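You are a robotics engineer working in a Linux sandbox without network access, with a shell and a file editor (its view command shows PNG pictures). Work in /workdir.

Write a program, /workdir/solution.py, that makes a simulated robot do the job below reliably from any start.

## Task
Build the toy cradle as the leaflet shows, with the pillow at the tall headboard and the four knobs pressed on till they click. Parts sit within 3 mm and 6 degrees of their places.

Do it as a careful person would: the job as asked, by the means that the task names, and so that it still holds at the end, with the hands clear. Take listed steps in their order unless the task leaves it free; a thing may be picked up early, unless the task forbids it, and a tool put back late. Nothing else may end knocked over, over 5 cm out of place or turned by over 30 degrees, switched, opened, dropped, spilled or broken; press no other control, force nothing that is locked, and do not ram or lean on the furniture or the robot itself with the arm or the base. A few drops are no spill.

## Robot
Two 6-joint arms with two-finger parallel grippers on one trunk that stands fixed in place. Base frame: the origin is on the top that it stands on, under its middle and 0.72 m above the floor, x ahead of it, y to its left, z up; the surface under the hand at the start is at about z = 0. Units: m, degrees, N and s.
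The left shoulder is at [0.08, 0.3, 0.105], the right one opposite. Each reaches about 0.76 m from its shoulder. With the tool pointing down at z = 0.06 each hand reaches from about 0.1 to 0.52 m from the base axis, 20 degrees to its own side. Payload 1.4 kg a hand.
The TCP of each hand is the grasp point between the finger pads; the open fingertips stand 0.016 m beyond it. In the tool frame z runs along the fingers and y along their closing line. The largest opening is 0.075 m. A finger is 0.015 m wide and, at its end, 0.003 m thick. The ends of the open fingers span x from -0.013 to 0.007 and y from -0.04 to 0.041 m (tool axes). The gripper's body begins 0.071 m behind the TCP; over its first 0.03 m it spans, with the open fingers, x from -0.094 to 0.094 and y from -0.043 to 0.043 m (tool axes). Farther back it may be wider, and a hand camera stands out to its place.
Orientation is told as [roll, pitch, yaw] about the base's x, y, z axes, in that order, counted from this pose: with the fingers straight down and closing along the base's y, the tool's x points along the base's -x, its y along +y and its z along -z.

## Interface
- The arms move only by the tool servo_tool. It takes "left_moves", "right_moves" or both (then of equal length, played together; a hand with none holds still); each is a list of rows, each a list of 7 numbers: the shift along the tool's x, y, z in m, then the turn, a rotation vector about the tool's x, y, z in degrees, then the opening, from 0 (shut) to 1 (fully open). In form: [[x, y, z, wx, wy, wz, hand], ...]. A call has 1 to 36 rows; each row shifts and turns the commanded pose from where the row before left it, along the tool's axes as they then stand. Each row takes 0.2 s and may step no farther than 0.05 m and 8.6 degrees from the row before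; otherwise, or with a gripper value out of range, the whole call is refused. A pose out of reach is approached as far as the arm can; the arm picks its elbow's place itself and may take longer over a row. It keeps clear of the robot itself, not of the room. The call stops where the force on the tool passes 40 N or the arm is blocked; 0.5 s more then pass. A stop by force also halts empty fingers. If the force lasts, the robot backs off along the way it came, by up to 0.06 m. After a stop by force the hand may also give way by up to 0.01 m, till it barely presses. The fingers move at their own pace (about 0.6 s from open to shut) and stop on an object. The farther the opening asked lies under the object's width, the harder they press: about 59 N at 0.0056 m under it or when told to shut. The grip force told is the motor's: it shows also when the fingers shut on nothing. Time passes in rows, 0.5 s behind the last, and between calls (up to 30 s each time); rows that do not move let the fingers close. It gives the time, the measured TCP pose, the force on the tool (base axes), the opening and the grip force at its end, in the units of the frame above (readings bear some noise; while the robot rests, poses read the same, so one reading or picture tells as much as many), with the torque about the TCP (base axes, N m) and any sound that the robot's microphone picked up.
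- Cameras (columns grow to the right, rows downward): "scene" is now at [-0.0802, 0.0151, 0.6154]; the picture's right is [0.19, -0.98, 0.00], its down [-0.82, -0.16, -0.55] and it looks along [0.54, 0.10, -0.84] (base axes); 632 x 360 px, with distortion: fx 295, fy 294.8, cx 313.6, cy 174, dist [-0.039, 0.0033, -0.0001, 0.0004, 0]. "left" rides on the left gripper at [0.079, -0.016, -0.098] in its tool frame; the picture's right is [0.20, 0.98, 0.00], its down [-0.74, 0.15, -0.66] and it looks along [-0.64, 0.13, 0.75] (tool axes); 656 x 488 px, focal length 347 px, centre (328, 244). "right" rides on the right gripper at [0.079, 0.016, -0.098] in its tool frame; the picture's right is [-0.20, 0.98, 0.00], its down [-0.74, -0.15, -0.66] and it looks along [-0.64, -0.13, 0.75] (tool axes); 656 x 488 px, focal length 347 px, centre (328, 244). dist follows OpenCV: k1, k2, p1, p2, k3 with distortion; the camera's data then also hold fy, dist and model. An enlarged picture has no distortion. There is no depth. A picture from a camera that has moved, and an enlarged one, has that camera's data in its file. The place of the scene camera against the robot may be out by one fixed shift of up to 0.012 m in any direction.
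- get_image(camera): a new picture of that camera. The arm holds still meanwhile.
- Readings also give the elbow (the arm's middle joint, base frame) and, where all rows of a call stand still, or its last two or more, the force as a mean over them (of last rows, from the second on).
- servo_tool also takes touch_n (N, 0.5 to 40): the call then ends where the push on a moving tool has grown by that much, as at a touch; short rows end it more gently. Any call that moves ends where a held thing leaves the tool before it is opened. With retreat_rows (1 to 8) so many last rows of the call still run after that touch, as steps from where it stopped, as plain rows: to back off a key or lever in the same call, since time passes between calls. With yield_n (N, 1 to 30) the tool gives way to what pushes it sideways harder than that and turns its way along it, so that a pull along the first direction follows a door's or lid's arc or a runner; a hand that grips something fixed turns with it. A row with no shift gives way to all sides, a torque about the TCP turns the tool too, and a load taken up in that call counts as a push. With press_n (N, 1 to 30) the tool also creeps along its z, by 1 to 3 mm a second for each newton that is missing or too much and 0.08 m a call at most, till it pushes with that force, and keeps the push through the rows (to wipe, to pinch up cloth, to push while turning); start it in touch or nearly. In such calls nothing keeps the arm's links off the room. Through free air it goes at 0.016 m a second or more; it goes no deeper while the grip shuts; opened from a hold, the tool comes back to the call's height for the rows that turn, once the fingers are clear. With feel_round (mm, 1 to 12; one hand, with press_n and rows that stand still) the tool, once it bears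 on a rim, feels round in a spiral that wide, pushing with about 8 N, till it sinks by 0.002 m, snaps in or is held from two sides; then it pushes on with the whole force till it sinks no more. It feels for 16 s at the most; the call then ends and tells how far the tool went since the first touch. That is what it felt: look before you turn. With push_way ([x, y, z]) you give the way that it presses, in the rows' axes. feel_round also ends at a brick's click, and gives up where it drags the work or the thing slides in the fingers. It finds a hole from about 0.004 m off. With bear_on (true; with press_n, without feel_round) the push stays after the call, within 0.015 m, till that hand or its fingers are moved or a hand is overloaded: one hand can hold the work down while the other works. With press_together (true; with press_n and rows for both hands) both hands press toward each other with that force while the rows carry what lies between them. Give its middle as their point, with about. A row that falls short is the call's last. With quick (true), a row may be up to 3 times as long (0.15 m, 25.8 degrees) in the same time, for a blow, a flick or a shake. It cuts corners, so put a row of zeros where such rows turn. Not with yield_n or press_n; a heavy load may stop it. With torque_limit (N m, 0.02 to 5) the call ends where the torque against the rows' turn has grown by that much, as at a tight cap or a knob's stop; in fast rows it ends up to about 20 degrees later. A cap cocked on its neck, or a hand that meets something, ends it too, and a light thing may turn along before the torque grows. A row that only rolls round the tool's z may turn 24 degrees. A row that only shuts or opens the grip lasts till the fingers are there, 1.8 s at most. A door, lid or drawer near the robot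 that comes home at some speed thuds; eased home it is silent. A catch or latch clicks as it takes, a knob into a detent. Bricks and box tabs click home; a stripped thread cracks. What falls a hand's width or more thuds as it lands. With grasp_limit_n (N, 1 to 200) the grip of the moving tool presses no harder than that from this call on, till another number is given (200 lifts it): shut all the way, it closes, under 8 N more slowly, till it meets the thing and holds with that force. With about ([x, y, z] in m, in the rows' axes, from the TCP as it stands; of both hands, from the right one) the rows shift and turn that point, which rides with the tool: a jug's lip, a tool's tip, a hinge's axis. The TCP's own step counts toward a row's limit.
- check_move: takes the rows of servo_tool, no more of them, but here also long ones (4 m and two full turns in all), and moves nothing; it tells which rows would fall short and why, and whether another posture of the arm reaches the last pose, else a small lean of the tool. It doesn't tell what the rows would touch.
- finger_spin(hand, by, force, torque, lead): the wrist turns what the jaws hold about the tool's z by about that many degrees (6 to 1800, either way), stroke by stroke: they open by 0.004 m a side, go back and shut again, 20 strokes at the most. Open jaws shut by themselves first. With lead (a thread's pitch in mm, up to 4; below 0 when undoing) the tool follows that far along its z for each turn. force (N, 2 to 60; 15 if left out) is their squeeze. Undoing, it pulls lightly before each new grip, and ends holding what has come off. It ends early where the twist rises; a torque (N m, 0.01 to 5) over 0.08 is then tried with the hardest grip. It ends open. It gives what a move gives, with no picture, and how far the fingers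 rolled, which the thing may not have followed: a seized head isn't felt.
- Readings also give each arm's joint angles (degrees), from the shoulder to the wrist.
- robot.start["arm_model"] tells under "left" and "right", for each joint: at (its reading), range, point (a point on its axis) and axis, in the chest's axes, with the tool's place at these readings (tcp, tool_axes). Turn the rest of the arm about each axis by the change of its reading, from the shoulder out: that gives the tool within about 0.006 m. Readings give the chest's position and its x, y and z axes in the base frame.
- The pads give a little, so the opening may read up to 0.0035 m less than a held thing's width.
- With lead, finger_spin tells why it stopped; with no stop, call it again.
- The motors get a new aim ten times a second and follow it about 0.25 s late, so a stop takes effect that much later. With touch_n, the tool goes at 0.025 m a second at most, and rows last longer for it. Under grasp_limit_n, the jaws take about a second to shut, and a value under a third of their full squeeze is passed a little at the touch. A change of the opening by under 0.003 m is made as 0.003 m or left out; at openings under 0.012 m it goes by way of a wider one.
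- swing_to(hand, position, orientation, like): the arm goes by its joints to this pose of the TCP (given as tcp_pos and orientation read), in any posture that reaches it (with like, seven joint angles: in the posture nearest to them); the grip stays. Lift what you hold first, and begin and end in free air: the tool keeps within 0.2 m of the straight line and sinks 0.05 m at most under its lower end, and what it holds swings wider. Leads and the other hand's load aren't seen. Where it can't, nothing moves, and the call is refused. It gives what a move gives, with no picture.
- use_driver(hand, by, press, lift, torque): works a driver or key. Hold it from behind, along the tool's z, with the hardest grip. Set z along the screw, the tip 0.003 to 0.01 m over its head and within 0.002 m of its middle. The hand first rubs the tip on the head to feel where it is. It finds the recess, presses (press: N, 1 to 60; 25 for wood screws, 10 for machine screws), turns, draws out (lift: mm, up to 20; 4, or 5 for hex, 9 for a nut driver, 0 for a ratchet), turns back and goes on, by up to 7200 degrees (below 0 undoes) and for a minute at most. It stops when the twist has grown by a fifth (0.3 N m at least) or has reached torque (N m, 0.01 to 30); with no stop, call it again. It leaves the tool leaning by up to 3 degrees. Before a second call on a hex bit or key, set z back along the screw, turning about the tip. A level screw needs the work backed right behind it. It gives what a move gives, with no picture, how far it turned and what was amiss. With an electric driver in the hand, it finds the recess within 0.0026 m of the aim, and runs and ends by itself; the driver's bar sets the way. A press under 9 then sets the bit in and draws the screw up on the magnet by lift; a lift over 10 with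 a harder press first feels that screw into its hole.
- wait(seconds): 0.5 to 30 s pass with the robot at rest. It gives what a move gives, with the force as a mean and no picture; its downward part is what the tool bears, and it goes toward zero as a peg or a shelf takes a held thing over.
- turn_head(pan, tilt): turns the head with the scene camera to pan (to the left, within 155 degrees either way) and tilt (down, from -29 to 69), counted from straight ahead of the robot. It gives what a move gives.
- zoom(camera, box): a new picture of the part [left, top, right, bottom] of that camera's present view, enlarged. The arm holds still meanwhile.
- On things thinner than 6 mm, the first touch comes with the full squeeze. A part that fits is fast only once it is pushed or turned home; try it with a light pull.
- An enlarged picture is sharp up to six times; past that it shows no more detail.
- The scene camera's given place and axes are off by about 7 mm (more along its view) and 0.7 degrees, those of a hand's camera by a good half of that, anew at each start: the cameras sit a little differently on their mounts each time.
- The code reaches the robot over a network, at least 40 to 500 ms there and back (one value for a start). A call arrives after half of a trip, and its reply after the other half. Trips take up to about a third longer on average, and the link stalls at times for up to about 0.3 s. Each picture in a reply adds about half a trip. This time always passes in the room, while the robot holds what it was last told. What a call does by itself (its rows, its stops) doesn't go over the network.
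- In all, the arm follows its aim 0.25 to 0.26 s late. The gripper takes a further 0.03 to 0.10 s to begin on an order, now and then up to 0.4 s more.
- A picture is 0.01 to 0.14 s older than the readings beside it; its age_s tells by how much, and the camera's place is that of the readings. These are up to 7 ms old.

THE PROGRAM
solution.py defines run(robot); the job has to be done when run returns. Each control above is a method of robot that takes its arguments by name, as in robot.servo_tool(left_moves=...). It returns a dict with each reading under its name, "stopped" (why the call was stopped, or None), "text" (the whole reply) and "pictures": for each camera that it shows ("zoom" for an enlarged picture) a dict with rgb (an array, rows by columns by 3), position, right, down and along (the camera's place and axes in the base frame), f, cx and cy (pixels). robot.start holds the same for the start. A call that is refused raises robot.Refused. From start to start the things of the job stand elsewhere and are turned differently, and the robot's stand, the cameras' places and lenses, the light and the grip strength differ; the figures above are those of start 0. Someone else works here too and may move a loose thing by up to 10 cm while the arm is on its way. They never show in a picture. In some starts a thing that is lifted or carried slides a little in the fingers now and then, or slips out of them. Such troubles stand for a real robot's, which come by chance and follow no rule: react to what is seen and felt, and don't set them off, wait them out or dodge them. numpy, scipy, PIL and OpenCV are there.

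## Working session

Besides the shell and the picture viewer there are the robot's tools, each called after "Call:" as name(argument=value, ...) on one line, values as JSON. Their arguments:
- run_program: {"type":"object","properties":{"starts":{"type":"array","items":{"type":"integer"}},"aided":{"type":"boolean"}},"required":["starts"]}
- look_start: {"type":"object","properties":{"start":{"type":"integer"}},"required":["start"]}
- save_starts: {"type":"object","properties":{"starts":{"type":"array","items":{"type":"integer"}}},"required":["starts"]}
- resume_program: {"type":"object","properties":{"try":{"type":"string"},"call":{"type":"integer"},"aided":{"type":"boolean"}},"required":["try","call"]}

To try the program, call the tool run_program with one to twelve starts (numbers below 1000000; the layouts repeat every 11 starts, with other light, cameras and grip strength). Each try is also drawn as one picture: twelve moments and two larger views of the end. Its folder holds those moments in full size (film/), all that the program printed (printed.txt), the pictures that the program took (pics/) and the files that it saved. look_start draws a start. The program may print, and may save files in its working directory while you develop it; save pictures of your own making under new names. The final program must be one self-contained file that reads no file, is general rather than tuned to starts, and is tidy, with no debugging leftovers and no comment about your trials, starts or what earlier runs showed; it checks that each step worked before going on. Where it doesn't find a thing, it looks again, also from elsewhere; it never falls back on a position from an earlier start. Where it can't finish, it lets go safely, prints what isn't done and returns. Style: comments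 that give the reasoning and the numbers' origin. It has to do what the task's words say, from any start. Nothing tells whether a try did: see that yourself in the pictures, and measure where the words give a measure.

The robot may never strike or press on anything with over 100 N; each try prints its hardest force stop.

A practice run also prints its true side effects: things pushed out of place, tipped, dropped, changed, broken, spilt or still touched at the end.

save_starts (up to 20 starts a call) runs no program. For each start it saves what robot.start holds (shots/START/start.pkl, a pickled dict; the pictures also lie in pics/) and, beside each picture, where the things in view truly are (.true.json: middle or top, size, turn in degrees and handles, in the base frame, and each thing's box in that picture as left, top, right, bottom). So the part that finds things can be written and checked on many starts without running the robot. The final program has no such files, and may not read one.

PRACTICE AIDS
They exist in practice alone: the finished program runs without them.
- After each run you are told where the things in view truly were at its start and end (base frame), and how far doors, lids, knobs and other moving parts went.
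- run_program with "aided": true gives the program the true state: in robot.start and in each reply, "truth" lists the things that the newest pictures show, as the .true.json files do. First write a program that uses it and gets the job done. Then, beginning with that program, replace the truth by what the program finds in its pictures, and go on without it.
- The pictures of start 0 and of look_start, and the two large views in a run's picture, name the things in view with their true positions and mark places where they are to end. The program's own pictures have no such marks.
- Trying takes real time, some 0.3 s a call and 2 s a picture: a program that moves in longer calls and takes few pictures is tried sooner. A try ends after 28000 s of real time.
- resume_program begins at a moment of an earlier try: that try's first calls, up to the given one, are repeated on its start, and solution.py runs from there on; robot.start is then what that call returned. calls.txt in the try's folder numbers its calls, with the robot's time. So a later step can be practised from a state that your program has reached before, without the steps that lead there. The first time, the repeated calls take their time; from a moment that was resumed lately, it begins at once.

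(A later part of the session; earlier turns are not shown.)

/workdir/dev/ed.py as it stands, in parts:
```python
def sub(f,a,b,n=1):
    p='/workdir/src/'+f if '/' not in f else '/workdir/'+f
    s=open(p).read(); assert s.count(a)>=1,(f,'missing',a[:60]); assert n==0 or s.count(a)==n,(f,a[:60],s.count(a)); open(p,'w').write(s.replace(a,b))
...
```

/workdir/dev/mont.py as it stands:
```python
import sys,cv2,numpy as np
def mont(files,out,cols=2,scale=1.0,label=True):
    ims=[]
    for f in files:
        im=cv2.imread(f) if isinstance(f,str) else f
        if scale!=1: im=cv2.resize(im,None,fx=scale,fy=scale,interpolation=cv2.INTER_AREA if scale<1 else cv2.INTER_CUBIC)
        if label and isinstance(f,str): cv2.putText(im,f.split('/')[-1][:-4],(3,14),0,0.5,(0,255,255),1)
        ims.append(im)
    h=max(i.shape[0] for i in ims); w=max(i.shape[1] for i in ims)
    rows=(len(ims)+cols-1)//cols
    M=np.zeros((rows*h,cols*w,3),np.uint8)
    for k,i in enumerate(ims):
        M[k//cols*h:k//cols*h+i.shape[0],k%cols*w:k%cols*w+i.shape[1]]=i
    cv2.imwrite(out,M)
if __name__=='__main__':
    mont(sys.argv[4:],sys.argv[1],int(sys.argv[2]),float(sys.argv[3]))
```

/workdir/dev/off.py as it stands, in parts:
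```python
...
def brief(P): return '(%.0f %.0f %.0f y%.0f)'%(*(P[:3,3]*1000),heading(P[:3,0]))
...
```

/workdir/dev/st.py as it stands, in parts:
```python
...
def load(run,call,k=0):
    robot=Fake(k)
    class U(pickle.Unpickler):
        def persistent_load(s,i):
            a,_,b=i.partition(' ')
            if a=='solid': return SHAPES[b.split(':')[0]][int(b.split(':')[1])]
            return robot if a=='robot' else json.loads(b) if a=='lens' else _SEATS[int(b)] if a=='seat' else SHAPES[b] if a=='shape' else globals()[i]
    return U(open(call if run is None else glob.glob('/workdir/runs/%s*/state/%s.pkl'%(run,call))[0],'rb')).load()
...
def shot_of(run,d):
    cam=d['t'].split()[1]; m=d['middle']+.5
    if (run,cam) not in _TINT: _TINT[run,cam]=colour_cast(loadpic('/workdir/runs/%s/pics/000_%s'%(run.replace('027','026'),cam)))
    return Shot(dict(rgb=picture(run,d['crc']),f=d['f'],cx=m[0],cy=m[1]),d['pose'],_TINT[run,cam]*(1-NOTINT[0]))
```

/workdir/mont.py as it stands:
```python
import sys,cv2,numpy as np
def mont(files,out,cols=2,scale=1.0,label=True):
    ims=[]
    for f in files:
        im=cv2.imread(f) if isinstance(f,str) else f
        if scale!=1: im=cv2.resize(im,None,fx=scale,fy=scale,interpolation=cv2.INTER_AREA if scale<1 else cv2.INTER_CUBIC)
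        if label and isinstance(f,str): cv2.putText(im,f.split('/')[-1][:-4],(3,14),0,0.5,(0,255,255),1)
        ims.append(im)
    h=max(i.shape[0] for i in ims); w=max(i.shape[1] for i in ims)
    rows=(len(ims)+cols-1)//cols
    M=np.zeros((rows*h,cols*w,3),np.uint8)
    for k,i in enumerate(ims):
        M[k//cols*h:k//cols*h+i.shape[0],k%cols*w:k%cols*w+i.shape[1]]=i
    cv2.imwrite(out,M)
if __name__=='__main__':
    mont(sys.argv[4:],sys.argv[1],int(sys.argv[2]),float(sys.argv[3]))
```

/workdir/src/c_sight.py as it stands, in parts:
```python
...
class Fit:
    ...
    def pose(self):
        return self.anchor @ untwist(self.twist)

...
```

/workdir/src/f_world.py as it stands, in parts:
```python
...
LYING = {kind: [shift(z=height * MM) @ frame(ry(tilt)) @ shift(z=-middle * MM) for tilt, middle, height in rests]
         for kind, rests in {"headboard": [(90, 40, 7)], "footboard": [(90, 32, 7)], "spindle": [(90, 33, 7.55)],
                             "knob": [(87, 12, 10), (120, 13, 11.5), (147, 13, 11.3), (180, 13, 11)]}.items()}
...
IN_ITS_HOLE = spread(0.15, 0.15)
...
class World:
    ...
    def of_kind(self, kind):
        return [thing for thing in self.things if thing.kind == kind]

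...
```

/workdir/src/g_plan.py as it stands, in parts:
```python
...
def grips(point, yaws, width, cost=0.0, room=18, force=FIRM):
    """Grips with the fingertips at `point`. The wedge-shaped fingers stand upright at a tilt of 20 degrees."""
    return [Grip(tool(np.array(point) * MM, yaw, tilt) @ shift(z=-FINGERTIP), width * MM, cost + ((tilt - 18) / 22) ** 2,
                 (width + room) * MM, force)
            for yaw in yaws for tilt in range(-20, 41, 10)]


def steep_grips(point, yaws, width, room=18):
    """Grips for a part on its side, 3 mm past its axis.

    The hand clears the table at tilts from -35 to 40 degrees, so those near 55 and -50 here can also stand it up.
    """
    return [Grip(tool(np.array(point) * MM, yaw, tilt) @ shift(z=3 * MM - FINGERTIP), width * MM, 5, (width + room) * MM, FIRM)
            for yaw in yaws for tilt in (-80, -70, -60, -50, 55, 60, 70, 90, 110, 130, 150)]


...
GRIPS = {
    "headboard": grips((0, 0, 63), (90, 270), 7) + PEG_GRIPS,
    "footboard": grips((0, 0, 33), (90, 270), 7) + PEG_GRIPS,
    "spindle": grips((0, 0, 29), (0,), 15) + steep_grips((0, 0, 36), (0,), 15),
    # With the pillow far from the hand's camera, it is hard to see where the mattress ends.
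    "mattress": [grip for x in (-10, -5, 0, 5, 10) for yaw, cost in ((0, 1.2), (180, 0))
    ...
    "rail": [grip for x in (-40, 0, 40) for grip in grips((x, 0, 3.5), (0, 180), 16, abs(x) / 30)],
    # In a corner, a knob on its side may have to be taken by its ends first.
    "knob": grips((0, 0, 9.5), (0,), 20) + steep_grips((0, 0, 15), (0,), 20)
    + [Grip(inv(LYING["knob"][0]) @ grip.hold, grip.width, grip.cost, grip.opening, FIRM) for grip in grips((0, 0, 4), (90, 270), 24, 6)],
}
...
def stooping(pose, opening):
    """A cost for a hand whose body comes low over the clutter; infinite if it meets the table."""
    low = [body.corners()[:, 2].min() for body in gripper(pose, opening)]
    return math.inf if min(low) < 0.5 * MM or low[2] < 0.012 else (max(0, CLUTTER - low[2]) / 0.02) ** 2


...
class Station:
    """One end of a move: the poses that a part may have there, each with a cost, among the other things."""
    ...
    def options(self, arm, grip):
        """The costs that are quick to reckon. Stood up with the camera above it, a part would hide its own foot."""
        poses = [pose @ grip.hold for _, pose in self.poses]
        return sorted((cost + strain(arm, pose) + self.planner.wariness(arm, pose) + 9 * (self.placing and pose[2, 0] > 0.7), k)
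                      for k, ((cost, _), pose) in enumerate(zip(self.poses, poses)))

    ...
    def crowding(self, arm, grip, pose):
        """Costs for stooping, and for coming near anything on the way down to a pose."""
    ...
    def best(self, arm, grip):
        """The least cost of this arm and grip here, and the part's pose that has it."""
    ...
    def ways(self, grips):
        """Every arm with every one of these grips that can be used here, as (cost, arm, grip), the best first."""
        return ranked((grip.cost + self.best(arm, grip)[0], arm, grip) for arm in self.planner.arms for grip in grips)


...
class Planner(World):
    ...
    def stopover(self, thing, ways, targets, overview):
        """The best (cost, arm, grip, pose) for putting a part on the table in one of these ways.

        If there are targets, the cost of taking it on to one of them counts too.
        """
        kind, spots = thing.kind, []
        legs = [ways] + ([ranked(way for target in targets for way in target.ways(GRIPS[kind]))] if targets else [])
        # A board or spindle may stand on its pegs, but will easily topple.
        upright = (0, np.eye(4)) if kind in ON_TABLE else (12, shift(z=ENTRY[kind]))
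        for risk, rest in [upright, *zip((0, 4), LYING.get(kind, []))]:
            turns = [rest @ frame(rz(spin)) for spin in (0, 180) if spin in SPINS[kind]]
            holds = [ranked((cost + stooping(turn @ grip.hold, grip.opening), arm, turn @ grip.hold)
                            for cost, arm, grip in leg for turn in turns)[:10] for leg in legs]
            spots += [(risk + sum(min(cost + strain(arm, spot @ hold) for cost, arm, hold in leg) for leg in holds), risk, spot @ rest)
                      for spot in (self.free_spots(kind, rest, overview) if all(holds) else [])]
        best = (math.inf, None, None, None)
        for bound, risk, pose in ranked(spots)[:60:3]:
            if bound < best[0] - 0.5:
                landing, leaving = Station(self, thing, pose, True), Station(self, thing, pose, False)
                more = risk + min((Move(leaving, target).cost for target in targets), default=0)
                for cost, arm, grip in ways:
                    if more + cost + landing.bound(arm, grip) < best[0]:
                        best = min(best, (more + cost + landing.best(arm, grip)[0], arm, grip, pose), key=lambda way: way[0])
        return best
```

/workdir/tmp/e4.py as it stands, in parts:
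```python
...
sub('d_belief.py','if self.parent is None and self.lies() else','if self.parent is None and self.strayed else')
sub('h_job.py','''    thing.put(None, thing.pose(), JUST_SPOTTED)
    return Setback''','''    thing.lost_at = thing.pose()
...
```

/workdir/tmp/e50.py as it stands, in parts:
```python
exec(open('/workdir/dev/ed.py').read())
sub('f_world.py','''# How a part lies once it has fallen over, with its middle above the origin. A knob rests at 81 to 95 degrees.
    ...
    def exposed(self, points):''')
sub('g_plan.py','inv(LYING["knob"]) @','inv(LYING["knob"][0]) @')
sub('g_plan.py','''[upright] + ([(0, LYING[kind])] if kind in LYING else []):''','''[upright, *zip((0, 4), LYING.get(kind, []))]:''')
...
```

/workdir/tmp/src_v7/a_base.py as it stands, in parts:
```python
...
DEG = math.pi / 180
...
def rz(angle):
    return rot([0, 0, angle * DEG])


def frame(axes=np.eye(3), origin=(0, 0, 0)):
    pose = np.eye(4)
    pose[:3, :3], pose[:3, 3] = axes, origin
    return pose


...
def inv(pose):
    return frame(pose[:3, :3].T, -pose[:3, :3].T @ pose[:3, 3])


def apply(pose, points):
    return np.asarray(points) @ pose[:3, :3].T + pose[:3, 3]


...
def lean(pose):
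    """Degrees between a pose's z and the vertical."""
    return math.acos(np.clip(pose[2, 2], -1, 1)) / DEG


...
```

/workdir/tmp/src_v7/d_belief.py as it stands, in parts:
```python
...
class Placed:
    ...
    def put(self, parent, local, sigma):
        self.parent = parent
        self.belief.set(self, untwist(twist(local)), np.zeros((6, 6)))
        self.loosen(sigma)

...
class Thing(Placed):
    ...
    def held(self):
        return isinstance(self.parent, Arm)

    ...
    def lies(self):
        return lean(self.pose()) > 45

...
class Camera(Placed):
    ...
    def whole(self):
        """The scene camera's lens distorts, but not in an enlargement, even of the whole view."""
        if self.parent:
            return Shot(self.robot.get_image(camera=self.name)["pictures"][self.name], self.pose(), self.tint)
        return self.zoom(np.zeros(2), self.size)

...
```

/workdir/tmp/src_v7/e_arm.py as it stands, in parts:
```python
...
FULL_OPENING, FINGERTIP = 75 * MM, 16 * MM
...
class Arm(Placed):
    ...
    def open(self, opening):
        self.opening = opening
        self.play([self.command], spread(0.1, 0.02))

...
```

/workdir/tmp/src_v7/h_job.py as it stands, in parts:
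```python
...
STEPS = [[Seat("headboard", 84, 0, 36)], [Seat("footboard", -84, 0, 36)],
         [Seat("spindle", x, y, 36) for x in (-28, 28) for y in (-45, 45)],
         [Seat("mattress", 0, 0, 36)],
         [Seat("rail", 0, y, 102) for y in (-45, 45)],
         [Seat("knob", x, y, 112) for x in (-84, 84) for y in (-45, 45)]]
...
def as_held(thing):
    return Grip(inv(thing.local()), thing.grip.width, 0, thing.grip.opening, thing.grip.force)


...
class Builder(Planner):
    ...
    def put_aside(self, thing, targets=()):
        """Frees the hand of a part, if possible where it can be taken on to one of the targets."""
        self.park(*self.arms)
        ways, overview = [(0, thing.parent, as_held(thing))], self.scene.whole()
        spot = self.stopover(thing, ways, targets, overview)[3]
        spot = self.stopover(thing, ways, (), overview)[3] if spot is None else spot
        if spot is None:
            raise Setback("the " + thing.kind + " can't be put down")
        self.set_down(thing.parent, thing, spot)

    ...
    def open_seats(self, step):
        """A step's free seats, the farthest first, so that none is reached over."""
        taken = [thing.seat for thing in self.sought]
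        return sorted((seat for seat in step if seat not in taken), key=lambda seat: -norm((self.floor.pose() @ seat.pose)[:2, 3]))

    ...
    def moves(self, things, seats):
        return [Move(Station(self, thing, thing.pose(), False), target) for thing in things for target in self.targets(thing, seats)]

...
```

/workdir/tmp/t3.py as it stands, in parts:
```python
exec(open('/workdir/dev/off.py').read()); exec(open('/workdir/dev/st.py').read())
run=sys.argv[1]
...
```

```bash
cd /workdir && cat > tmp/t4.py <<'E'
exec(open('/workdir/dev/off.py').read()); exec(open('/workdir/dev/st.py').read())
run='043_start44'; w=load(run,836)
d=load(None,'/workdir/runs/%s/fits/557.pkl'%run); o=shot_of(run,d)
t=[t for t in w.of_kind('knob') if not t.seat][0]; seats=w.open_seats(STEPS[5]); w.tried=[]
print(brief(w.floor.pose()),[brief(w.floor.pose()@s.pose) for s in seats])
for xy in [(.32,-.3),(.42,-.1),(.2,-.12)][int(sys.argv[1])::2]:
  for ri,rest in enumerate(LYING['knob']):
    out=[]; t0=time.time()
    for yaw in range(0,360,60) if ri<3 else (0,):
        t.put(None,frame(rz(yaw),(*xy,0))@rest,IN_ITS_HOLE)
        mv=w.moves([t],seats); m=min(mv,key=lambda m:m.cost)
        c=w.stopover(t,m.source.ways(GRIPS['knob']),[x.target for x in mv],o)
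        out.append('%.1f/%.1f'%(m.cost,c[0]))
    print(xy,ri,out,'%.0fs'%(time.time()-t0),flush=True)
E
(python3 tmp/t4.py 0 > tmp/o0.txt &  python3 tmp/t4.py 1 > tmp/o1.txt; wait); cat tmp/o0.txt tmp/o1.txt
```

```text
(344 92 -0 y178) ['(262 139 112 y178)']
(0.32, -0.3) 0 ['5.8/10.9', '5.7/10.8', '7.1/11.1', '18.7/10.6', '7.0/11.1', '5.7/10.7'] 45s
(0.32, -0.3) 1 ['inf/inf', '15.0/12.4', '16.0/13.4', '25.7/12.8', '15.9/13.3', '14.9/12.3'] 52s
(0.32, -0.3) 2 ['inf/14.8', 'inf/14.7', 'inf/15.7', 'inf/inf', 'inf/15.7', 'inf/14.7'] 28s
(0.32, -0.3) 3 ['inf/inf'] 4s
(0.2, -0.12) 0 ['5.6/10.6', '5.5/10.6', '5.8/10.5', '7.4/10.9', '21.0/10.6', '6.7/11.2'] 48s
(0.2, -0.12) 1 ['14.8/12.2', '16.9/14.3', '14.6/12.0', '16.1/13.5', 'inf/12.9', '15.5/12.9'] 70s
(0.2, -0.12) 2 ['inf/14.6', 'inf/14.5', 'inf/inf', 'inf/15.9', 'inf/17.1', 'inf/inf'] 47s
(0.2, -0.12) 3 ['inf/inf'] 5s
(344 92 -0 y178) ['(262 139 112 y178)']
(0.42, -0.1) 0 ['13.2/11.0', '13.2/11.0', '14.2/12.0', '19.0/10.8', '19.0/10.8', '6.5/11.5'] 54s
(0.42, -0.1) 1 ['inf/inf', 'inf/14.5', 'inf/inf', '25.4/13.3', '26.2/13.4', '15.6/13.0'] 40s
(0.42, -0.1) 2 ['inf/inf', 'inf/inf', 'inf/15.9', 'inf/inf', 'inf/26.5', 'inf/15.5'] 24s
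(0.42, -0.1) 3 ['inf/inf'] 5s
```

```bash
cd /workdir && cat > tmp/e51.py <<'E'
exec(open('/workdir/dev/ed.py').read())
sub('g_plan.py','''def steep_grips(point, yaws, width, room=18):''','''def steep_grips(point, yaws, width, room=18, tilts=(-80, -70, -60, -50, 55, 60, 70, 90, 110)):''')
sub('g_plan.py','''for yaw in yaws for tilt in (-80, -70, -60, -50, 55, 60, 70, 90, 110, 130, 150)]''','''for yaw in yaws for tilt in tilts]''')
sub('g_plan.py','''    # In a corner, a knob on its side may have to be taken by its ends first.
    "knob": grips((0, 0, 9.5), (0,), 20) + steep_grips((0, 0, 15), (0,), 20)
''','''    # A knob on its head is first laid on its side. In a corner, one on its side may have to be taken by its ends.
    "knob": grips((0, 0, 9.5), (0,), 20) + steep_grips((0, 0, 15), (0,), 20)
    + steep_grips((0, 0, 15), (0,), 20, tilts=(-150, -135, -120, -100, 125, 140, 155))
''')
E
python3 tmp/e51.py
cat > tmp/t4.py <<'E'
exec(open('/workdir/dev/off.py').read()); exec(open('/workdir/dev/st.py').read())
run='043_start44'; w=load(run,836)
d=load(None,'/workdir/runs/%s/fits/557.pkl'%run); o=shot_of(run,d)
t=[t for t in w.of_kind('knob') if not t.seat][0]; seats=w.open_seats(STEPS[5]); w.tried=[]
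for xy in [(.42,-.1),(.2,-.12)][int(sys.argv[1])::2]:
  for ri,rest in list(enumerate(LYING['knob']))[1:]:
    out=[]; t0=time.time()
    for yaw in range(0,360,60) if ri<3 else (0,):
        t.put(None,frame(rz(yaw),(*xy,0))@rest,IN_ITS_HOLE)
        mv=w.moves([t],seats); m=min(mv,key=lambda m:m.cost); ways=m.source.ways(GRIPS['knob'])
        c=w.stopover(t,ways,[x.target for x in mv],o)
        out.append('%d %.1f/%.1f l%.0f'%(len(ways),m.cost,c[0],lean(c[3]) if c[1] else 0))
    print(xy,ri,out,'%.0fs'%(time.time()-t0),flush=True)
E
(python3 tmp/t4.py 0 > tmp/o0.txt &  python3 tmp/t4.py 1 > tmp/o1.txt; wait); cat tmp/o0.txt tmp/o1.txt
```

```text
(0.42, -0.1) 1 ['6 inf/inf l0', '4 inf/12.6 l87', '9 inf/12.8 l87', '5 25.4/12.3 l87', '7 26.2/12.3 l87', '7 15.6/13.0 l87'] 68s
(0.42, -0.1) 2 ['3 inf/inf l0', '3 inf/inf l0', '7 inf/14.6 l87', '4 inf/13.9 l87', '4 inf/13.9 l87', '7 inf/13.8 l87'] 43s
(0.42, -0.1) 3 ['4 inf/25.4 l120'] 5s
(0.2, -0.12) 1 ['17 14.8/12.2 l87', '9 16.9/12.2 l87', '12 14.6/11.9 l87', '17 16.1/12.5 l87', '9 inf/12.6 l87', '12 15.5/12.9 l87'] 83s
(0.2, -0.12) 2 ['11 inf/12.7 l87', '9 inf/12.9 l87', '9 inf/12.8 l87', '14 inf/14.2 l87', '5 inf/24.4 l120', '8 inf/13.7 l87'] 40s
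(0.2, -0.12) 3 ['4 inf/inf l0'] 5s
```

```bash
cd /workdir && cat > tmp/t5.py <<'E'
exec(open('/workdir/dev/off.py').read()); exec(open('/workdir/dev/st.py').read())
run='043_start44'; w=load(run,836)
d=load(None,'/workdir/runs/%s/fits/557.pkl'%run); o=shot_of(run,d)
t=[t for t in w.of_kind('knob') if not t.seat][0]; seats=w.open_seats(STEPS[5]); w.tried=[]
def gg(g): h=g.hold; return '%.0f'%(math.acos(np.clip(-h[2,2],-1,1))/DEG*(1 if h[2,0]<0 else -1))
for xy,ri,yaw in [((.42,-.1),1,0),((.42,-.1),2,0),((.2,-.12),3,0)]:
    t.put(None,frame(rz(yaw),(*xy,0))@LYING['knob'][ri],IN_ITS_HOLE)
    mv=w.moves([t],seats); ways=mv[0].source.ways(GRIPS['knob'])
    print(xy,ri,[('%.1f'%c,a.hand,gg(g)) for c,a,g in ways])
    print('  target',[('%.1f'%c,a.hand,gg(g)) for c,a,g in mv[0].target.ways(GRIPS['knob'])])
    for rest in LYING['knob'][:2]:
        print('   stoop',[[round(stooping(rest@frame(rz(s))@g.hold,g.opening),1) for s in (0,180)] for c,a,g in ways])
E
python3 tmp/t5.py
```

```text
(0.42, -0.1) 1 [('5.1', 'right', '125'), ('5.2', 'right', '140'), ('6.1', 'right', '110'), ('6.1', 'left', '140'), ('6.2', 'right', '155'), ('7.3', 'left', '155')]
  target [('0.0', 'left', '20'), ('0.3', 'left', '30'), ('0.4', 'left', '10'), ('0.5', 'right', '30'), ('1.0', 'left', '40'), ('1.2', 'right', '40'), ('2.4', 'left', '-0'), ('3.0', 'right', '20'), ('4.2', 'left', '-10'), ('5.1', 'left', '55'), ('5.1', 'left', '60'), ('5.2', 'left', '-20'), ('5.3', 'right', '55'), ('5.3', 'right', '60'), ('5.3', 'right', '70'), ('5.5', 'left', '70'), ('13.0', 'right', '90'), ('17.1', 'left', '-50'), ('17.8', 'left', '-60'), ('17.9', 'right', '-50'), ('18.7', 'right', '-60'), ('18.8', 'left', '-70'), ('20.0', 'right', '-70'), ('21.5', 'left', '-80'), ('23.5', 'right', '-80')]
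   stoop [[np.float64(1.6), inf], [inf, inf], [0.0, inf], [inf, inf], [inf, inf], [inf, inf]]
   stoop [[0.0, inf], [0.0, inf], [0.0, inf], [0.0, inf], [np.float64(0.8), inf], [np.float64(0.8), inf]]
(0.42, -0.1) 2 [('5.2', 'right', '155'), ('5.7', 'right', '140'), ('8.0', 'left', '-150')]
  target [('0.0', 'left', '20'), ('0.3', 'left', '30'), ('0.4', 'left', '10'), ('0.5', 'right', '30'), ('1.0', 'left', '40'), ('1.2', 'right', '40'), ('2.4', 'left', '-0'), ('3.0', 'right', '20'), ('4.2', 'left', '-10'), ('5.1', 'left', '55'), ('5.1', 'left', '60'), ('5.2', 'left', '-20'), ('5.3', 'right', '55'), ('5.3', 'right', '60'), ('5.3', 'right', '70'), ('5.5', 'left', '70'), ('13.0', 'right', '90'), ('17.1', 'left', '-50'), ('17.8', 'left', '-60'), ('17.9', 'right', '-50'), ('18.7', 'right', '-60'), ('18.8', 'left', '-70'), ('20.0', 'right', '-70'), ('21.5', 'left', '-80'), ('23.5', 'right', '-80')]
   stoop [[inf, inf], [inf, inf], [inf, inf]]
   stoop [[np.float64(0.8), inf], [0.0, inf], [inf, np.float64(0.9)]]
(0.2, -0.12) 3 [('5.2', 'left', '-150'), ('5.7', 'right', '155'), ('5.8', 'right', '-150'), ('7.0', 'left', '155')]
  target [('0.0', 'left', '20'), ('0.3', 'left', '30'), ('0.4', 'left', '10'), ('0.5', 'right', '30'), ('1.0', 'left', '40'), ('1.2', 'right', '40'), ('2.4', 'left', '-0'), ('3.0', 'right', '20'), ('4.2', 'left', '-10'), ('5.1', 'left', '55'), ('5.1', 'left', '60'), ('5.2', 'left', '-20'), ('5.3', 'right', '55'), ('5.3', 'right', '60'), ('5.3', 'right', '70'), ('5.5', 'left', '70'), ('13.0', 'right', '90'), ('17.1', 'left', '-50'), ('17.8', 'left', '-60'), ('17.9', 'right', '-50'), ('18.7', 'right', '-60'), ('18.8', 'left', '-70'), ('20.0', 'right', '-70'), ('21.5', 'left', '-80'), ('23.5', 'right', '-80')]
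   stoop [[inf, inf], [inf, inf], [inf, inf], [inf, inf]]
   stoop [[inf, np.float64(0.9)], [np.float64(0.8), inf], [inf, np.float64(0.9)], [np.float64(0.8), inf]]
```

```bash
cd /workdir && cat > tmp/e52.py <<'E'
exec(open('/workdir/dev/ed.py').read())
sub('g_plan.py','''        If there are targets, the cost of taking it on to one of them counts too.
''','''        The cost of taking it on to one of the targets counts too. If no spot allows that, a part that is held
        or has fallen goes to any handy spot, at a high cost; from there, another stopover may be found.
''')
sub('g_plan.py','''                        best = min(best, (more + cost + landing.best(arm, grip)[0], arm, grip, pose), key=lambda way: way[0])
        return best''','''                        best = min(best, (more + cost + landing.best(arm, grip)[0], arm, grip, pose), key=lambda way: way[0])
        if best[0] == math.inf and targets and (thing.held() or thing.lies()):
            cost, *way = self.stopover(thing, ways, (), overview)
            return (cost + 50, *way)
        return best''')
sub('h_job.py','''        ways, overview = [(0, thing.parent, as_held(thing))], self.scene.whole()
        spot = self.stopover(thing, ways, targets, overview)[3]
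        spot = self.stopover(thing, ways, (), overview)[3] if spot is None else spot
''','''        spot = self.stopover(thing, [(0, thing.parent, as_held(thing))], targets, self.scene.whole())[3]
''')
E
python3 tmp/e52.py; (python3 tmp/t4.py 0 > tmp/o0.txt &  python3 tmp/t4.py 1 > tmp/o1.txt; wait); cat tmp/o0.txt tmp/o1.txt; ./sm 043 46; ./sm 043 47;  ls runs/043_start46/state runs/043_start47/state | sort -n | tr '\n' ' '
```

```text
(0.42, -0.1) 1 ['6 inf/56.2 l87', '4 inf/12.6 l87', '9 inf/12.8 l87', '5 25.4/12.3 l87', '7 26.2/12.3 l87', '7 15.6/13.0 l87'] 72s
(0.42, -0.1) 2 ['3 inf/59.7 l120', '3 inf/59.6 l120', '7 inf/14.6 l87', '4 inf/13.9 l87', '4 inf/13.9 l87', '7 inf/13.8 l87'] 47s
(0.42, -0.1) 3 ['4 inf/25.4 l120'] 5s
(0.2, -0.12) 1 ['17 14.8/12.2 l87', '9 16.9/12.2 l87', '12 14.6/11.9 l87', '17 16.1/12.5 l87', '9 inf/12.6 l87', '12 15.5/12.9 l87'] 86s
(0.2, -0.12) 2 ['11 inf/12.7 l87', '9 inf/12.9 l87', '9 inf/12.8 l87', '14 inf/14.2 l87', '5 inf/24.4 l120', '8 inf/13.7 l87'] 43s
(0.2, -0.12) 3 ['4 inf/62.6 l120'] 7s
== 043_start46 hfssssmr worst misfit 0.44 snaps 0 ['522 END clock 1236.6 cpu 115']
    17 seek mattress False (0.0 0.0 0.0 yaw 0.0 lean 0.0) < 
    176 NOTE drop spindle (307.4 236.2 79.3 yaw 64.2 lean 0.4) < PICK spindle left cost
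    178 !! fetch Setback the held thing left the tool  < PICK spindle left cost
    363 !! check_seat Setback the mattress doesn't sit right  < FIT mattress [ 0.
    464 NOTE drop rail (235.5 56.0 187.9 yaw 169.1 lean 7.5) < FIT rail [ 0.
    466 !! fit_in Setback the held thing left the tool  < FIT rail [ 0.
    491 !! advance DeadEnd there is no way to bring the rail  < FIT rail [ 0.
    505 !! advance DeadEnd there is no way to bring the rail  < FIT rail [ 0.
    519 !! advance DeadEnd there is no way to bring the rail  < FIT rail [ 0.
    522 NOTE audit ['rail not fitted', 'knob not fitted', 'knob not fitted', 'knob not fitted', 'knob not fitted'] < FIT rail [ 0.
== 043_start47 hfsss worst misfit 0.16 snaps 0 ['329 END clock 810.7 cpu 93']
    225 NOTE drop spindle (252.1 277.9 155.4 yaw 37.7 lean 3.4) < FIT spindle [ 28.
    226 >> servo_tool None ['heard: thud'] < FIT spindle [ 28.
    227 !! fit_in Setback the held thing left the tool  < FIT spindle [ 28.
    291 seek spindle False (0.0 0.0 0.0 yaw 0.0 lean 0.0) < FIT spindle [ 28.
    291 !! advance DeadEnd there is no way to bring the spindle  < FIT spindle [ 28.
    308 seek spindle False (0.0 0.0 0.0 yaw 0.0 lean 0.0) < FIT spindle [ 28.
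    308 !! advance DeadEnd there is no way to bring the spindle  < FIT spindle [ 28.
    325 seek spindle False (0.0 0.0 0.0 yaw 0.0 lean 0.0) < FIT spindle [ 28.
    325 !! advance DeadEnd there is no way to bring the spindle  < FIT spindle [ 28.
    329 NOTE audit ['spindle not fitted', 'mattress not fitted', 'rail not fitted', 'rail not fitted', 'knob not fitted', 'knob not fitted', 'knob not fitted', 'knob not fit < FIT spindle [ 28.
 runs/043_start46/state: runs/043_start47/state: 18.pkl 28.pkl 74.pkl 76.pkl 115.pkl 116.pkl 157.pkl 158.pkl 181.pkl 206.pkl 228.pkl 229.pkl 270.pkl 279.pkl 293.pkl 310.pkl 315.pkl 365.pkl 389.pkl 441.pkl 468.pkl 493.pkl 507.pkl 
```

```bash
cd /workdir && awk '$1>=466 && $1<=492' runs/043_start46/log.txt | grep -v "settle err\|guess" | cut -c1-150 | awk '!/sees/ || $9>0.7' | head -40;  awk '$1>=227 && $1<=292' runs/043_start47/log.txt | grep -v "settle err\|guess" | cut -c1-150 | awk '!/sees/ || $9>0.7' | grep -v "sees floor\|sees holder" | tail -32
```

```text
 466 !! fit_in Setback the held thing left the tool 
 470       #297 scene sees floor n=183 sup 0.75 fill 0.88 sur 1.4 [ 0.07  0.16  0.02 -0.01  0.   -0.04]
 470       #298 scene sees holder n=58 sup 1.00 fill 0.97 sur 0.2 [ 0.05 -0.56 -0.    0.    0.    0.11]
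 470       #299 scene sees knob n=7 sup 0.00 fill 1.00 sur 0.0 [0. 0. 0. 0. 0. 0.]
 470       see -> None knob
 470       #300 scene sees knob n=8 sup 0.75 fill 1.00 sur 0.0 [-0.   -0.   -0.    0.   -0.   -0.04]
 470       see -> None knob
 470       #301 scene sees knob n=8 sup 0.75 fill 1.00 sur 0.2 [-0.03  0.01 -0.   -0.   -0.    0.04]
 470       see -> None knob
 470       #302 scene sees knob n=6 sup 0.00 fill 1.00 sur 0.0 [0. 0. 0. 0. 0. 0.]
 470       see -> None knob
 471       #303 scene sees rail n=21 sup 0.10 fill 0.07 sur 1.6 [-10.36  -7.36   0.    -0.    -0.    -7.05]
 471       #304 scene sees rail n=46 sup 0.04 fill 0.12 sur 2.3 [  2.43   7.17   0.     0.    -0.   -31.47]
 471       #305 scene sees rail n=12 sup 0.67 fill 0.29 sur 1.7 [-12.05   3.27   1.5    5.97   1.1   22.69]
 471       #306 scene sees rail n=24 sup 0.04 fill 0.28 sur 1.8 [  0.27  15.2    1.33   0.5    1.57 -26.92]
 472       #307 scene sees rail n=151 sup 0.61 fill 0.88 sur 0.9 [-6.99 -2.15 -0.01 -0.    0.   -1.72]
 472       #308 scene sees rail n=149 sup 0.60 fill 0.88 sur 0.9 [ 7.01  2.13 -0.    0.   -0.   -1.68]
 472       #309 scene sees rail n=70 sup 0.79 fill 0.85 sur 1.1 [-0.81 -2.92  1.65 -7.84  2.82 -2.2 ]
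 472       #310 scene sees rail n=160 sup 0.44 fill 0.79 sur 2.9 [-12.4    0.49   1.83  -4.34  22.35   7.41]
 473       #311 scene sees rail n=1 sup 0.00 fill 1.00 sur 0.0 [0. 0. 0. 0. 0. 0.]
 473       #312 scene sees rail n=1 sup 0.00 fill 1.00 sur 0.0 [0. 0. 0. 0. 0. 0.]
 473       #313 scene sees rail n=1 sup 0.00 fill 1.00 sur 0.0 [0. 0. 0. 0. 0. 0.]
 473       #314 scene sees rail n=1 sup 0.00 fill 1.00 sur 0.0 [0. 0. 0. 0. 0. 0.]
 474       #315 scene sees rail n=114 sup 0.75 fill 1.00 sur 0.2 [ 1.65  0.25 -0.01 -0.    0.   -1.67]
 474       #316 scene sees rail n=114 sup 0.78 fill 1.00 sur 0.2 [-1.38 -0.26 -0.01  0.   -0.   -1.67]
 474       #317 scene sees rail n=62 sup 0.89 fill 1.00 sur 1.3 [  0.8   -1.07  -1.49 -10.4    1.43  -2.04]
 474       #318 scene sees rail n=114 sup 0.78 fill 0.98 sur 1.9 [ -6.1   -3.92   5.34 -12.51  -2.54  -2.77]
 475       #319 scene sees rail n=166 sup 0.48 fill 0.62 sur 0.5 [-3.39  0.53 -0.01 -0.   -0.    4.32]
 475       #320 scene sees rail n=166 sup 0.47 fill 0.61 sur 0.4 [ 2.45 -0.62 -0.01  0.    0.    4.34]
 475       #321 scene sees rail n=139 sup 0.56 fill 0.69 sur 2.2 [-14.22   3.28   4.5   12.68  -3.93   6.38]
 475       #322 scene sees rail n=81 sup 0.30 fill 0.68 sur 1.9 [13.63 -1.86  1.45 -8.63  7.08  8.07]
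 476       #323 scene sees rail n=78 sup 0.10 fill 0.08 sur 3.6 [-20.35  -3.06   0.01   0.     0.   -37.23]
 476       #324 scene sees rail n=83 sup 0.08 fill 0.07 sur 3.5 [ 19.09   0.6   -0.     0.     0.   -37.71]
 476       #325 scene sees rail n=83 sup 0.78 fill 1.00 sur 4.9 [-43.71   4.36  18.07   2.22 -12.26   8.32]
 476       #326 scene sees rail n=71 sup 0.82 fill 1.00 sur 4.8 [42.86 -4.21 17.05 -3.11 13.21  8.75]
 477       #327 scene sees rail n=0 sup 0.00 fill 0.06 sur 0.0 [0. 0. 0. 0. 0. 0.]
 477       #328 scene sees rail n=0 sup 0.00 fill 0.06 sur 0.0 [0. 0. 0. 0. 0. 0.]
 477       #329 scene sees rail n=0 sup 0.00 fill 0.06 sur 0.0 [0. 0. 0. 0. 0. 0.]
 477       #330 scene sees rail n=0 sup 0.00 fill 0.06 sur 0.0 [0. 0. 0. 0. 0. 0.]
 477       #331 scene sees rail n=90 sup 0.13 fill 0.75 sur 3.0 [-14.86  17.36 -17.78   5.75  11.96  33.21]
 291       #251 left sees spindle n=54 sup 0.07 fill 0.51 sur 3.2 [ 38.5   10.93  12.54 -13.98 -28.79   1.24]
 291       #252 left sees spindle n=119 sup 0.09 fill 0.24 sur 3.0 [17.29 -7.89 -5.41  7.77 22.53 -2.1 ]
 291       #253 left sees spindle n=45 sup 0.76 fill 0.75 sur 4.0 [-18.35  22.83 -25.37 -18.23  30.4   -0.12]
 291       #254 left sees spindle n=49 sup 1.00 fill 0.72 sur 4.1 [ -3.16 -17.69 -29.66  17.02  30.96  -3.18]
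 291       #255 left sees spindle n=16 sup 0.44 fill 0.01 sur 3.2 [  6.56  -8.69 -19.33  22.72  13.14  14.62]
 291       #256 left sees spindle n=11 sup 0.64 fill 0.11 sur 3.1 [  2.5   23.61 -20.92 -11.16   3.32   1.4 ]
 291       #257 left sees spindle n=23 sup 0.65 fill 0.83 sur 4.1 [-21.93  -9.96  17.94  11.2  -27.25  -0.34]
 291       #258 left sees spindle n=102 sup 0.46 fill 0.90 sur 4.6 [-30.77 -39.09  38.02 -14.88  31.45  -1.29]
 291       #259 left sees spindle n=75 sup 0.04 fill 0.42 sur 3.4 [-51.73  -8.53   3.61   4.46  32.37   0.81]
 291       #260 left sees spindle n=50 sup 0.32 fill 0.87 sur 5.1 [-29.02 -21.49  26.28 -45.51 -24.76   7.8 ]
 291       #261 left sees spindle n=30 sup 0.73 fill 0.74 sur 3.4 [  4.46  27.33  21.68  -6.12 -18.86  -3.25]
 291       #262 left sees spindle n=84 sup 0.21 fill 0.08 sur 3.0 [ 19.22  12.68  24.02 -10.27  -4.17 -10.61]
 291       #263 left sees spindle n=63 sup 0.16 fill 0.03 sur 2.6 [ 18.52  -2.66  18.45  16.01 -30.34   2.92]
 291       #264 left sees spindle n=67 sup 0.07 fill 0.44 sur 4.1 [-15.09  17.11  -0.44 -38.75  18.75   1.85]
 291       #265 left sees spindle n=32 sup 0.44 fill 0.39 sur 3.5 [-50.26   5.24   1.05   1.94  16.57  -4.29]
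 291       #266 left sees spindle n=15 sup 0.53 fill 0.12 sur 3.5 [-19.19  -3.81  -4.73 -47.57   9.88  -0.29]
 291       #267 left sees spindle n=27 sup 0.22 fill 0.08 sur 4.7 [ 40.96  12.75  37.92  36.74 -22.45  -3.34]
 291       #268 left sees spindle n=17 sup 1.00 fill 0.90 sur 3.9 [ 26.07  36.77  19.44  -2.14 -20.04   4.4 ]
 291       #269 left sees spindle n=55 sup 0.04 fill 0.32 sur 3.8 [ 23.13 -22.25 -23.85 -45.2   -0.09  -4.54]
 291       #270 left sees spindle n=52 sup 0.19 fill 0.31 sur 3.4 [  1.35 -11.25  -0.87   0.11  43.04  -2.16]
 291       #271 left sees spindle n=169 sup 0.11 fill 0.30 sur 1.7 [-1.27 17.43  7.55 28.16  6.22  0.43]
 291       #272 left sees spindle n=130 sup 0.06 fill 0.12 sur 2.3 [ 0.49 28.86 -0.28  8.27 14.59  0.3 ]
 291       #273 left sees spindle n=49 sup 1.00 fill 0.75 sur 4.1 [  3.29  17.33 -29.78 -17.36 -30.78  -2.08]
 291       #274 left sees spindle n=86 sup 0.10 fill 0.37 sur 2.9 [  7.44 -11.92   6.97  26.49 -14.34   3.64]
 291       #275 left sees spindle n=0 sup 0.00 fill 0.00 sur 0.0 [ 25.93 -16.03 -27.6   19.05 -31.03   0.94]
 291       #276 left sees spindle n=8 sup 0.62 fill 0.40 sur 4.0 [-54.78  16.73 -12.25  -1.35  29.74  -5.3 ]
 291       #277 left sees spindle n=22 sup 0.14 fill 0.00 sur 3.5 [16.16  1.45 -3.33 41.85  9.43  0.25]
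 291       #278 left sees spindle n=21 sup 0.62 fill 0.48 sur 4.2 [-34.21 -40.42  18.85  -3.06  27.04  -3.47]
 291       #279 left sees spindle n=78 sup 0.12 fill 0.13 sur 2.9 [ 40.88 -10.04  -2.39  -3.28 -14.13  -0.28]
 291       #280 left sees spindle n=69 sup 0.13 fill 0.10 sur 4.2 [-27.23 -16.24  37.02 -39.18  18.65   1.64]
 291 seek spindle False (0.0 0.0 0.0 yaw 0.0 lean 0.0)
 291 !! advance DeadEnd there is no way to bring the spindle 
```

```bash
cd /workdir && grep "seek" runs/043_start46/log.txt runs/043_start47/log.txt | tail -12 | cut -c1-140; ls runs/043_start46/pics | tail -4;  ls runs/043_start47/pics | tail -4; python3 mont.py tmp/m.png 2 1 $(ls runs/043_start46/pics/*zoom.png | tail -1) $(ls runs/043_start47/pics/*zoom.png | tail -1) $(ls runs/043_start47/pics/*left.png | tail -1) $(ls runs/043_start46/pics/*t.png | tail -1)
```

```text
runs/043_start47/log.txt:  13 seek rail True (196.2 -128.1 0.0 yaw 65.8 lean 0.0)
runs/043_start47/log.txt:  14 seek rail True (459.1 -84.4 -0.0 yaw 64.6 lean 0.0)
runs/043_start47/log.txt:  15 seek knob True (342.4 -106.8 -0.0 yaw 0.5 lean 0.0)
runs/043_start47/log.txt:  16 seek knob True (297.8 -275.2 -0.0 yaw 0.5 lean 0.0)
runs/043_start47/log.txt:  17 seek knob True (343.3 -223.0 -0.0 yaw 0.4 lean 0.0)
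runs/043_start47/log.txt:  18 seek knob True (371.8 -162.3 -0.0 yaw 0.5 lean 0.0)
runs/043_start47/log.txt: 233 seek spindle True (229.5 191.5 7.5 yaw 167.1 lean 90.0)
runs/043_start47/log.txt: 291 seek spindle False (0.0 0.0 0.0 yaw 0.0 lean 0.0)
runs/043_start47/log.txt: 297 seek spindle True (229.6 191.5 7.5 yaw 167.3 lean 90.0)
runs/043_start47/log.txt: 308 seek spindle False (0.0 0.0 0.0 yaw 0.0 lean 0.0)
runs/043_start47/log.txt: 314 seek spindle True (229.6 191.6 7.5 yaw 167.2 lean 90.0)
runs/043_start47/log.txt: 325 seek spindle False (0.0 0.0 0.0 yaw 0.0 lean 0.0)
576_zoom.json
576_zoom.png
579_zoom.json
579_zoom.png
374_zoom.json
374_zoom.png
378_zoom.json
378_zoom.png
```

View /workdir/tmp/m.png

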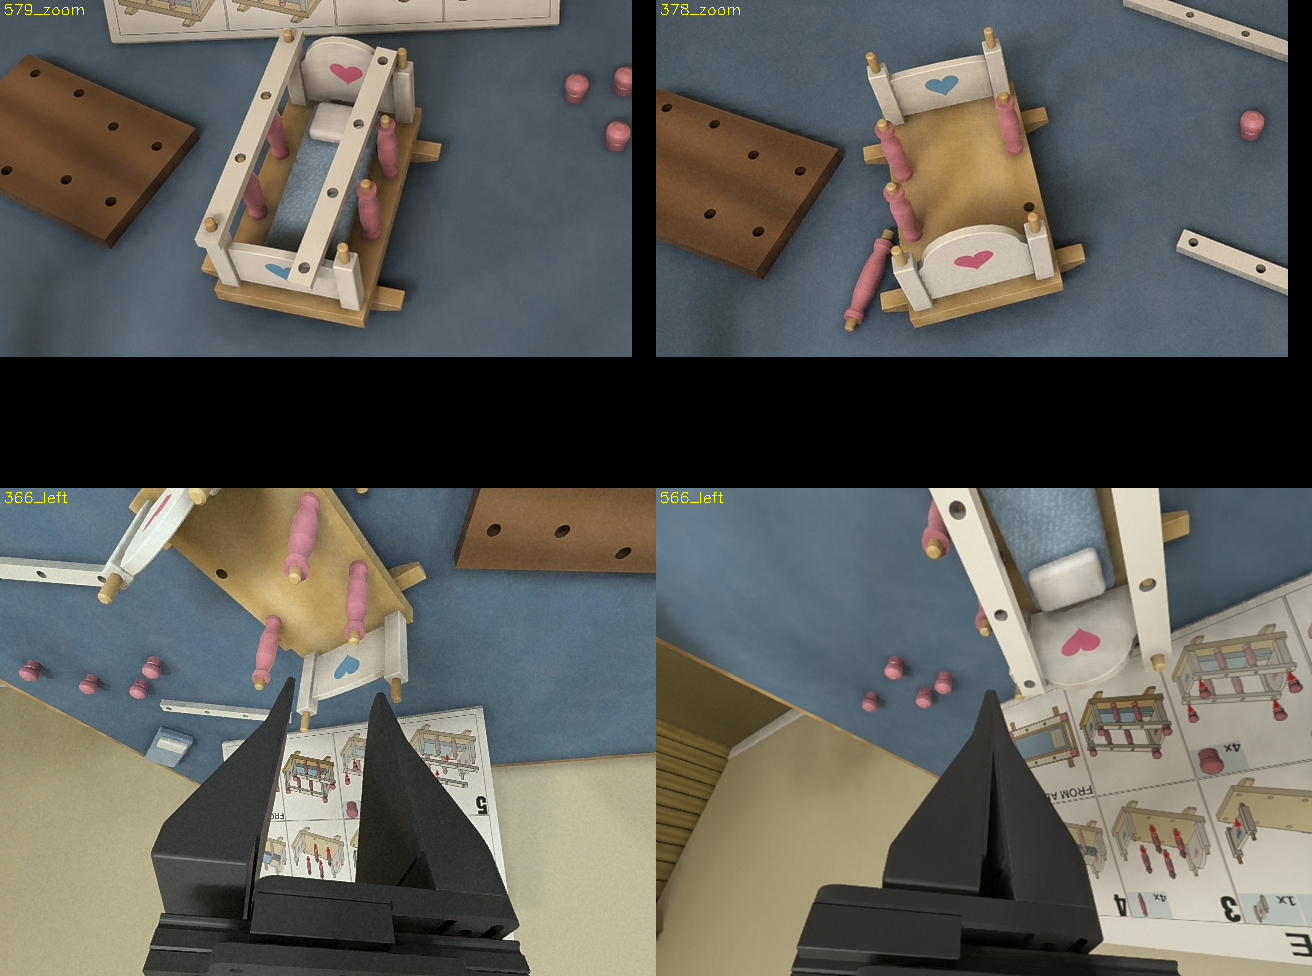

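```bash
cd /workdir && grep "seek rail" runs/043_start46/log.txt | cut -c1-140; cat > tmp/t6.py <<'E'
exec(open('/workdir/dev/off.py').read()); exec(open('/workdir/dev/st.py').read())
def gg(g): h=g.hold; return '%.0f@%s'%(math.acos(np.clip(-h[2,2],-1,1))/DEG*(1 if h[2,0]<0 else -1),(apply(h,[0,0,FINGERTIP])*1000).round())
w=load('043_start46',493); t=[t for t in w.of_kind('rail') if not t.seat][0]; w.tried=[]
L=inv(w.floor.pose())@t.pose(); print(L[:3,3]*1000,L[:3,:3])
s=Station(w,t,t.pose(),False)
for arm in w.arms:
  for g in GRIPS['rail']:
    c,k=s.options(arm,g)[0]
    if c<1e9: print(arm.hand,gg(g),'%.1f'%c,np.array(list(s.crowding(arm,g,s.poses[k][1]@g.hold))))
E
python3 tmp/t6.py | head -40
```

```text
  18 seek rail True (183.3 -138.2 0.0 yaw 48.4 lean 0.0)
  19 seek rail True (288.5 -131.4 -0.0 yaw 89.9 lean 0.0)
 479 seek rail True (279.1 69.4 48.7 yaw -9.1 lean 105.3)
 489 seek rail True (273.3 33.5 64.6 yaw -15.1 lean 122.6)
 503 seek rail True (273.7 41.3 68.8 yaw -15.7 lean 141.4)
 517 seek rail True (276.5 41.4 66.9 yaw -15.3 lean 117.0)
[ 32.09 -51.69  64.6 ] [[ 0.99 -0.14  0.01]
 [-0.07 -0.53 -0.84]
 [ 0.12  0.83 -0.54]]
```

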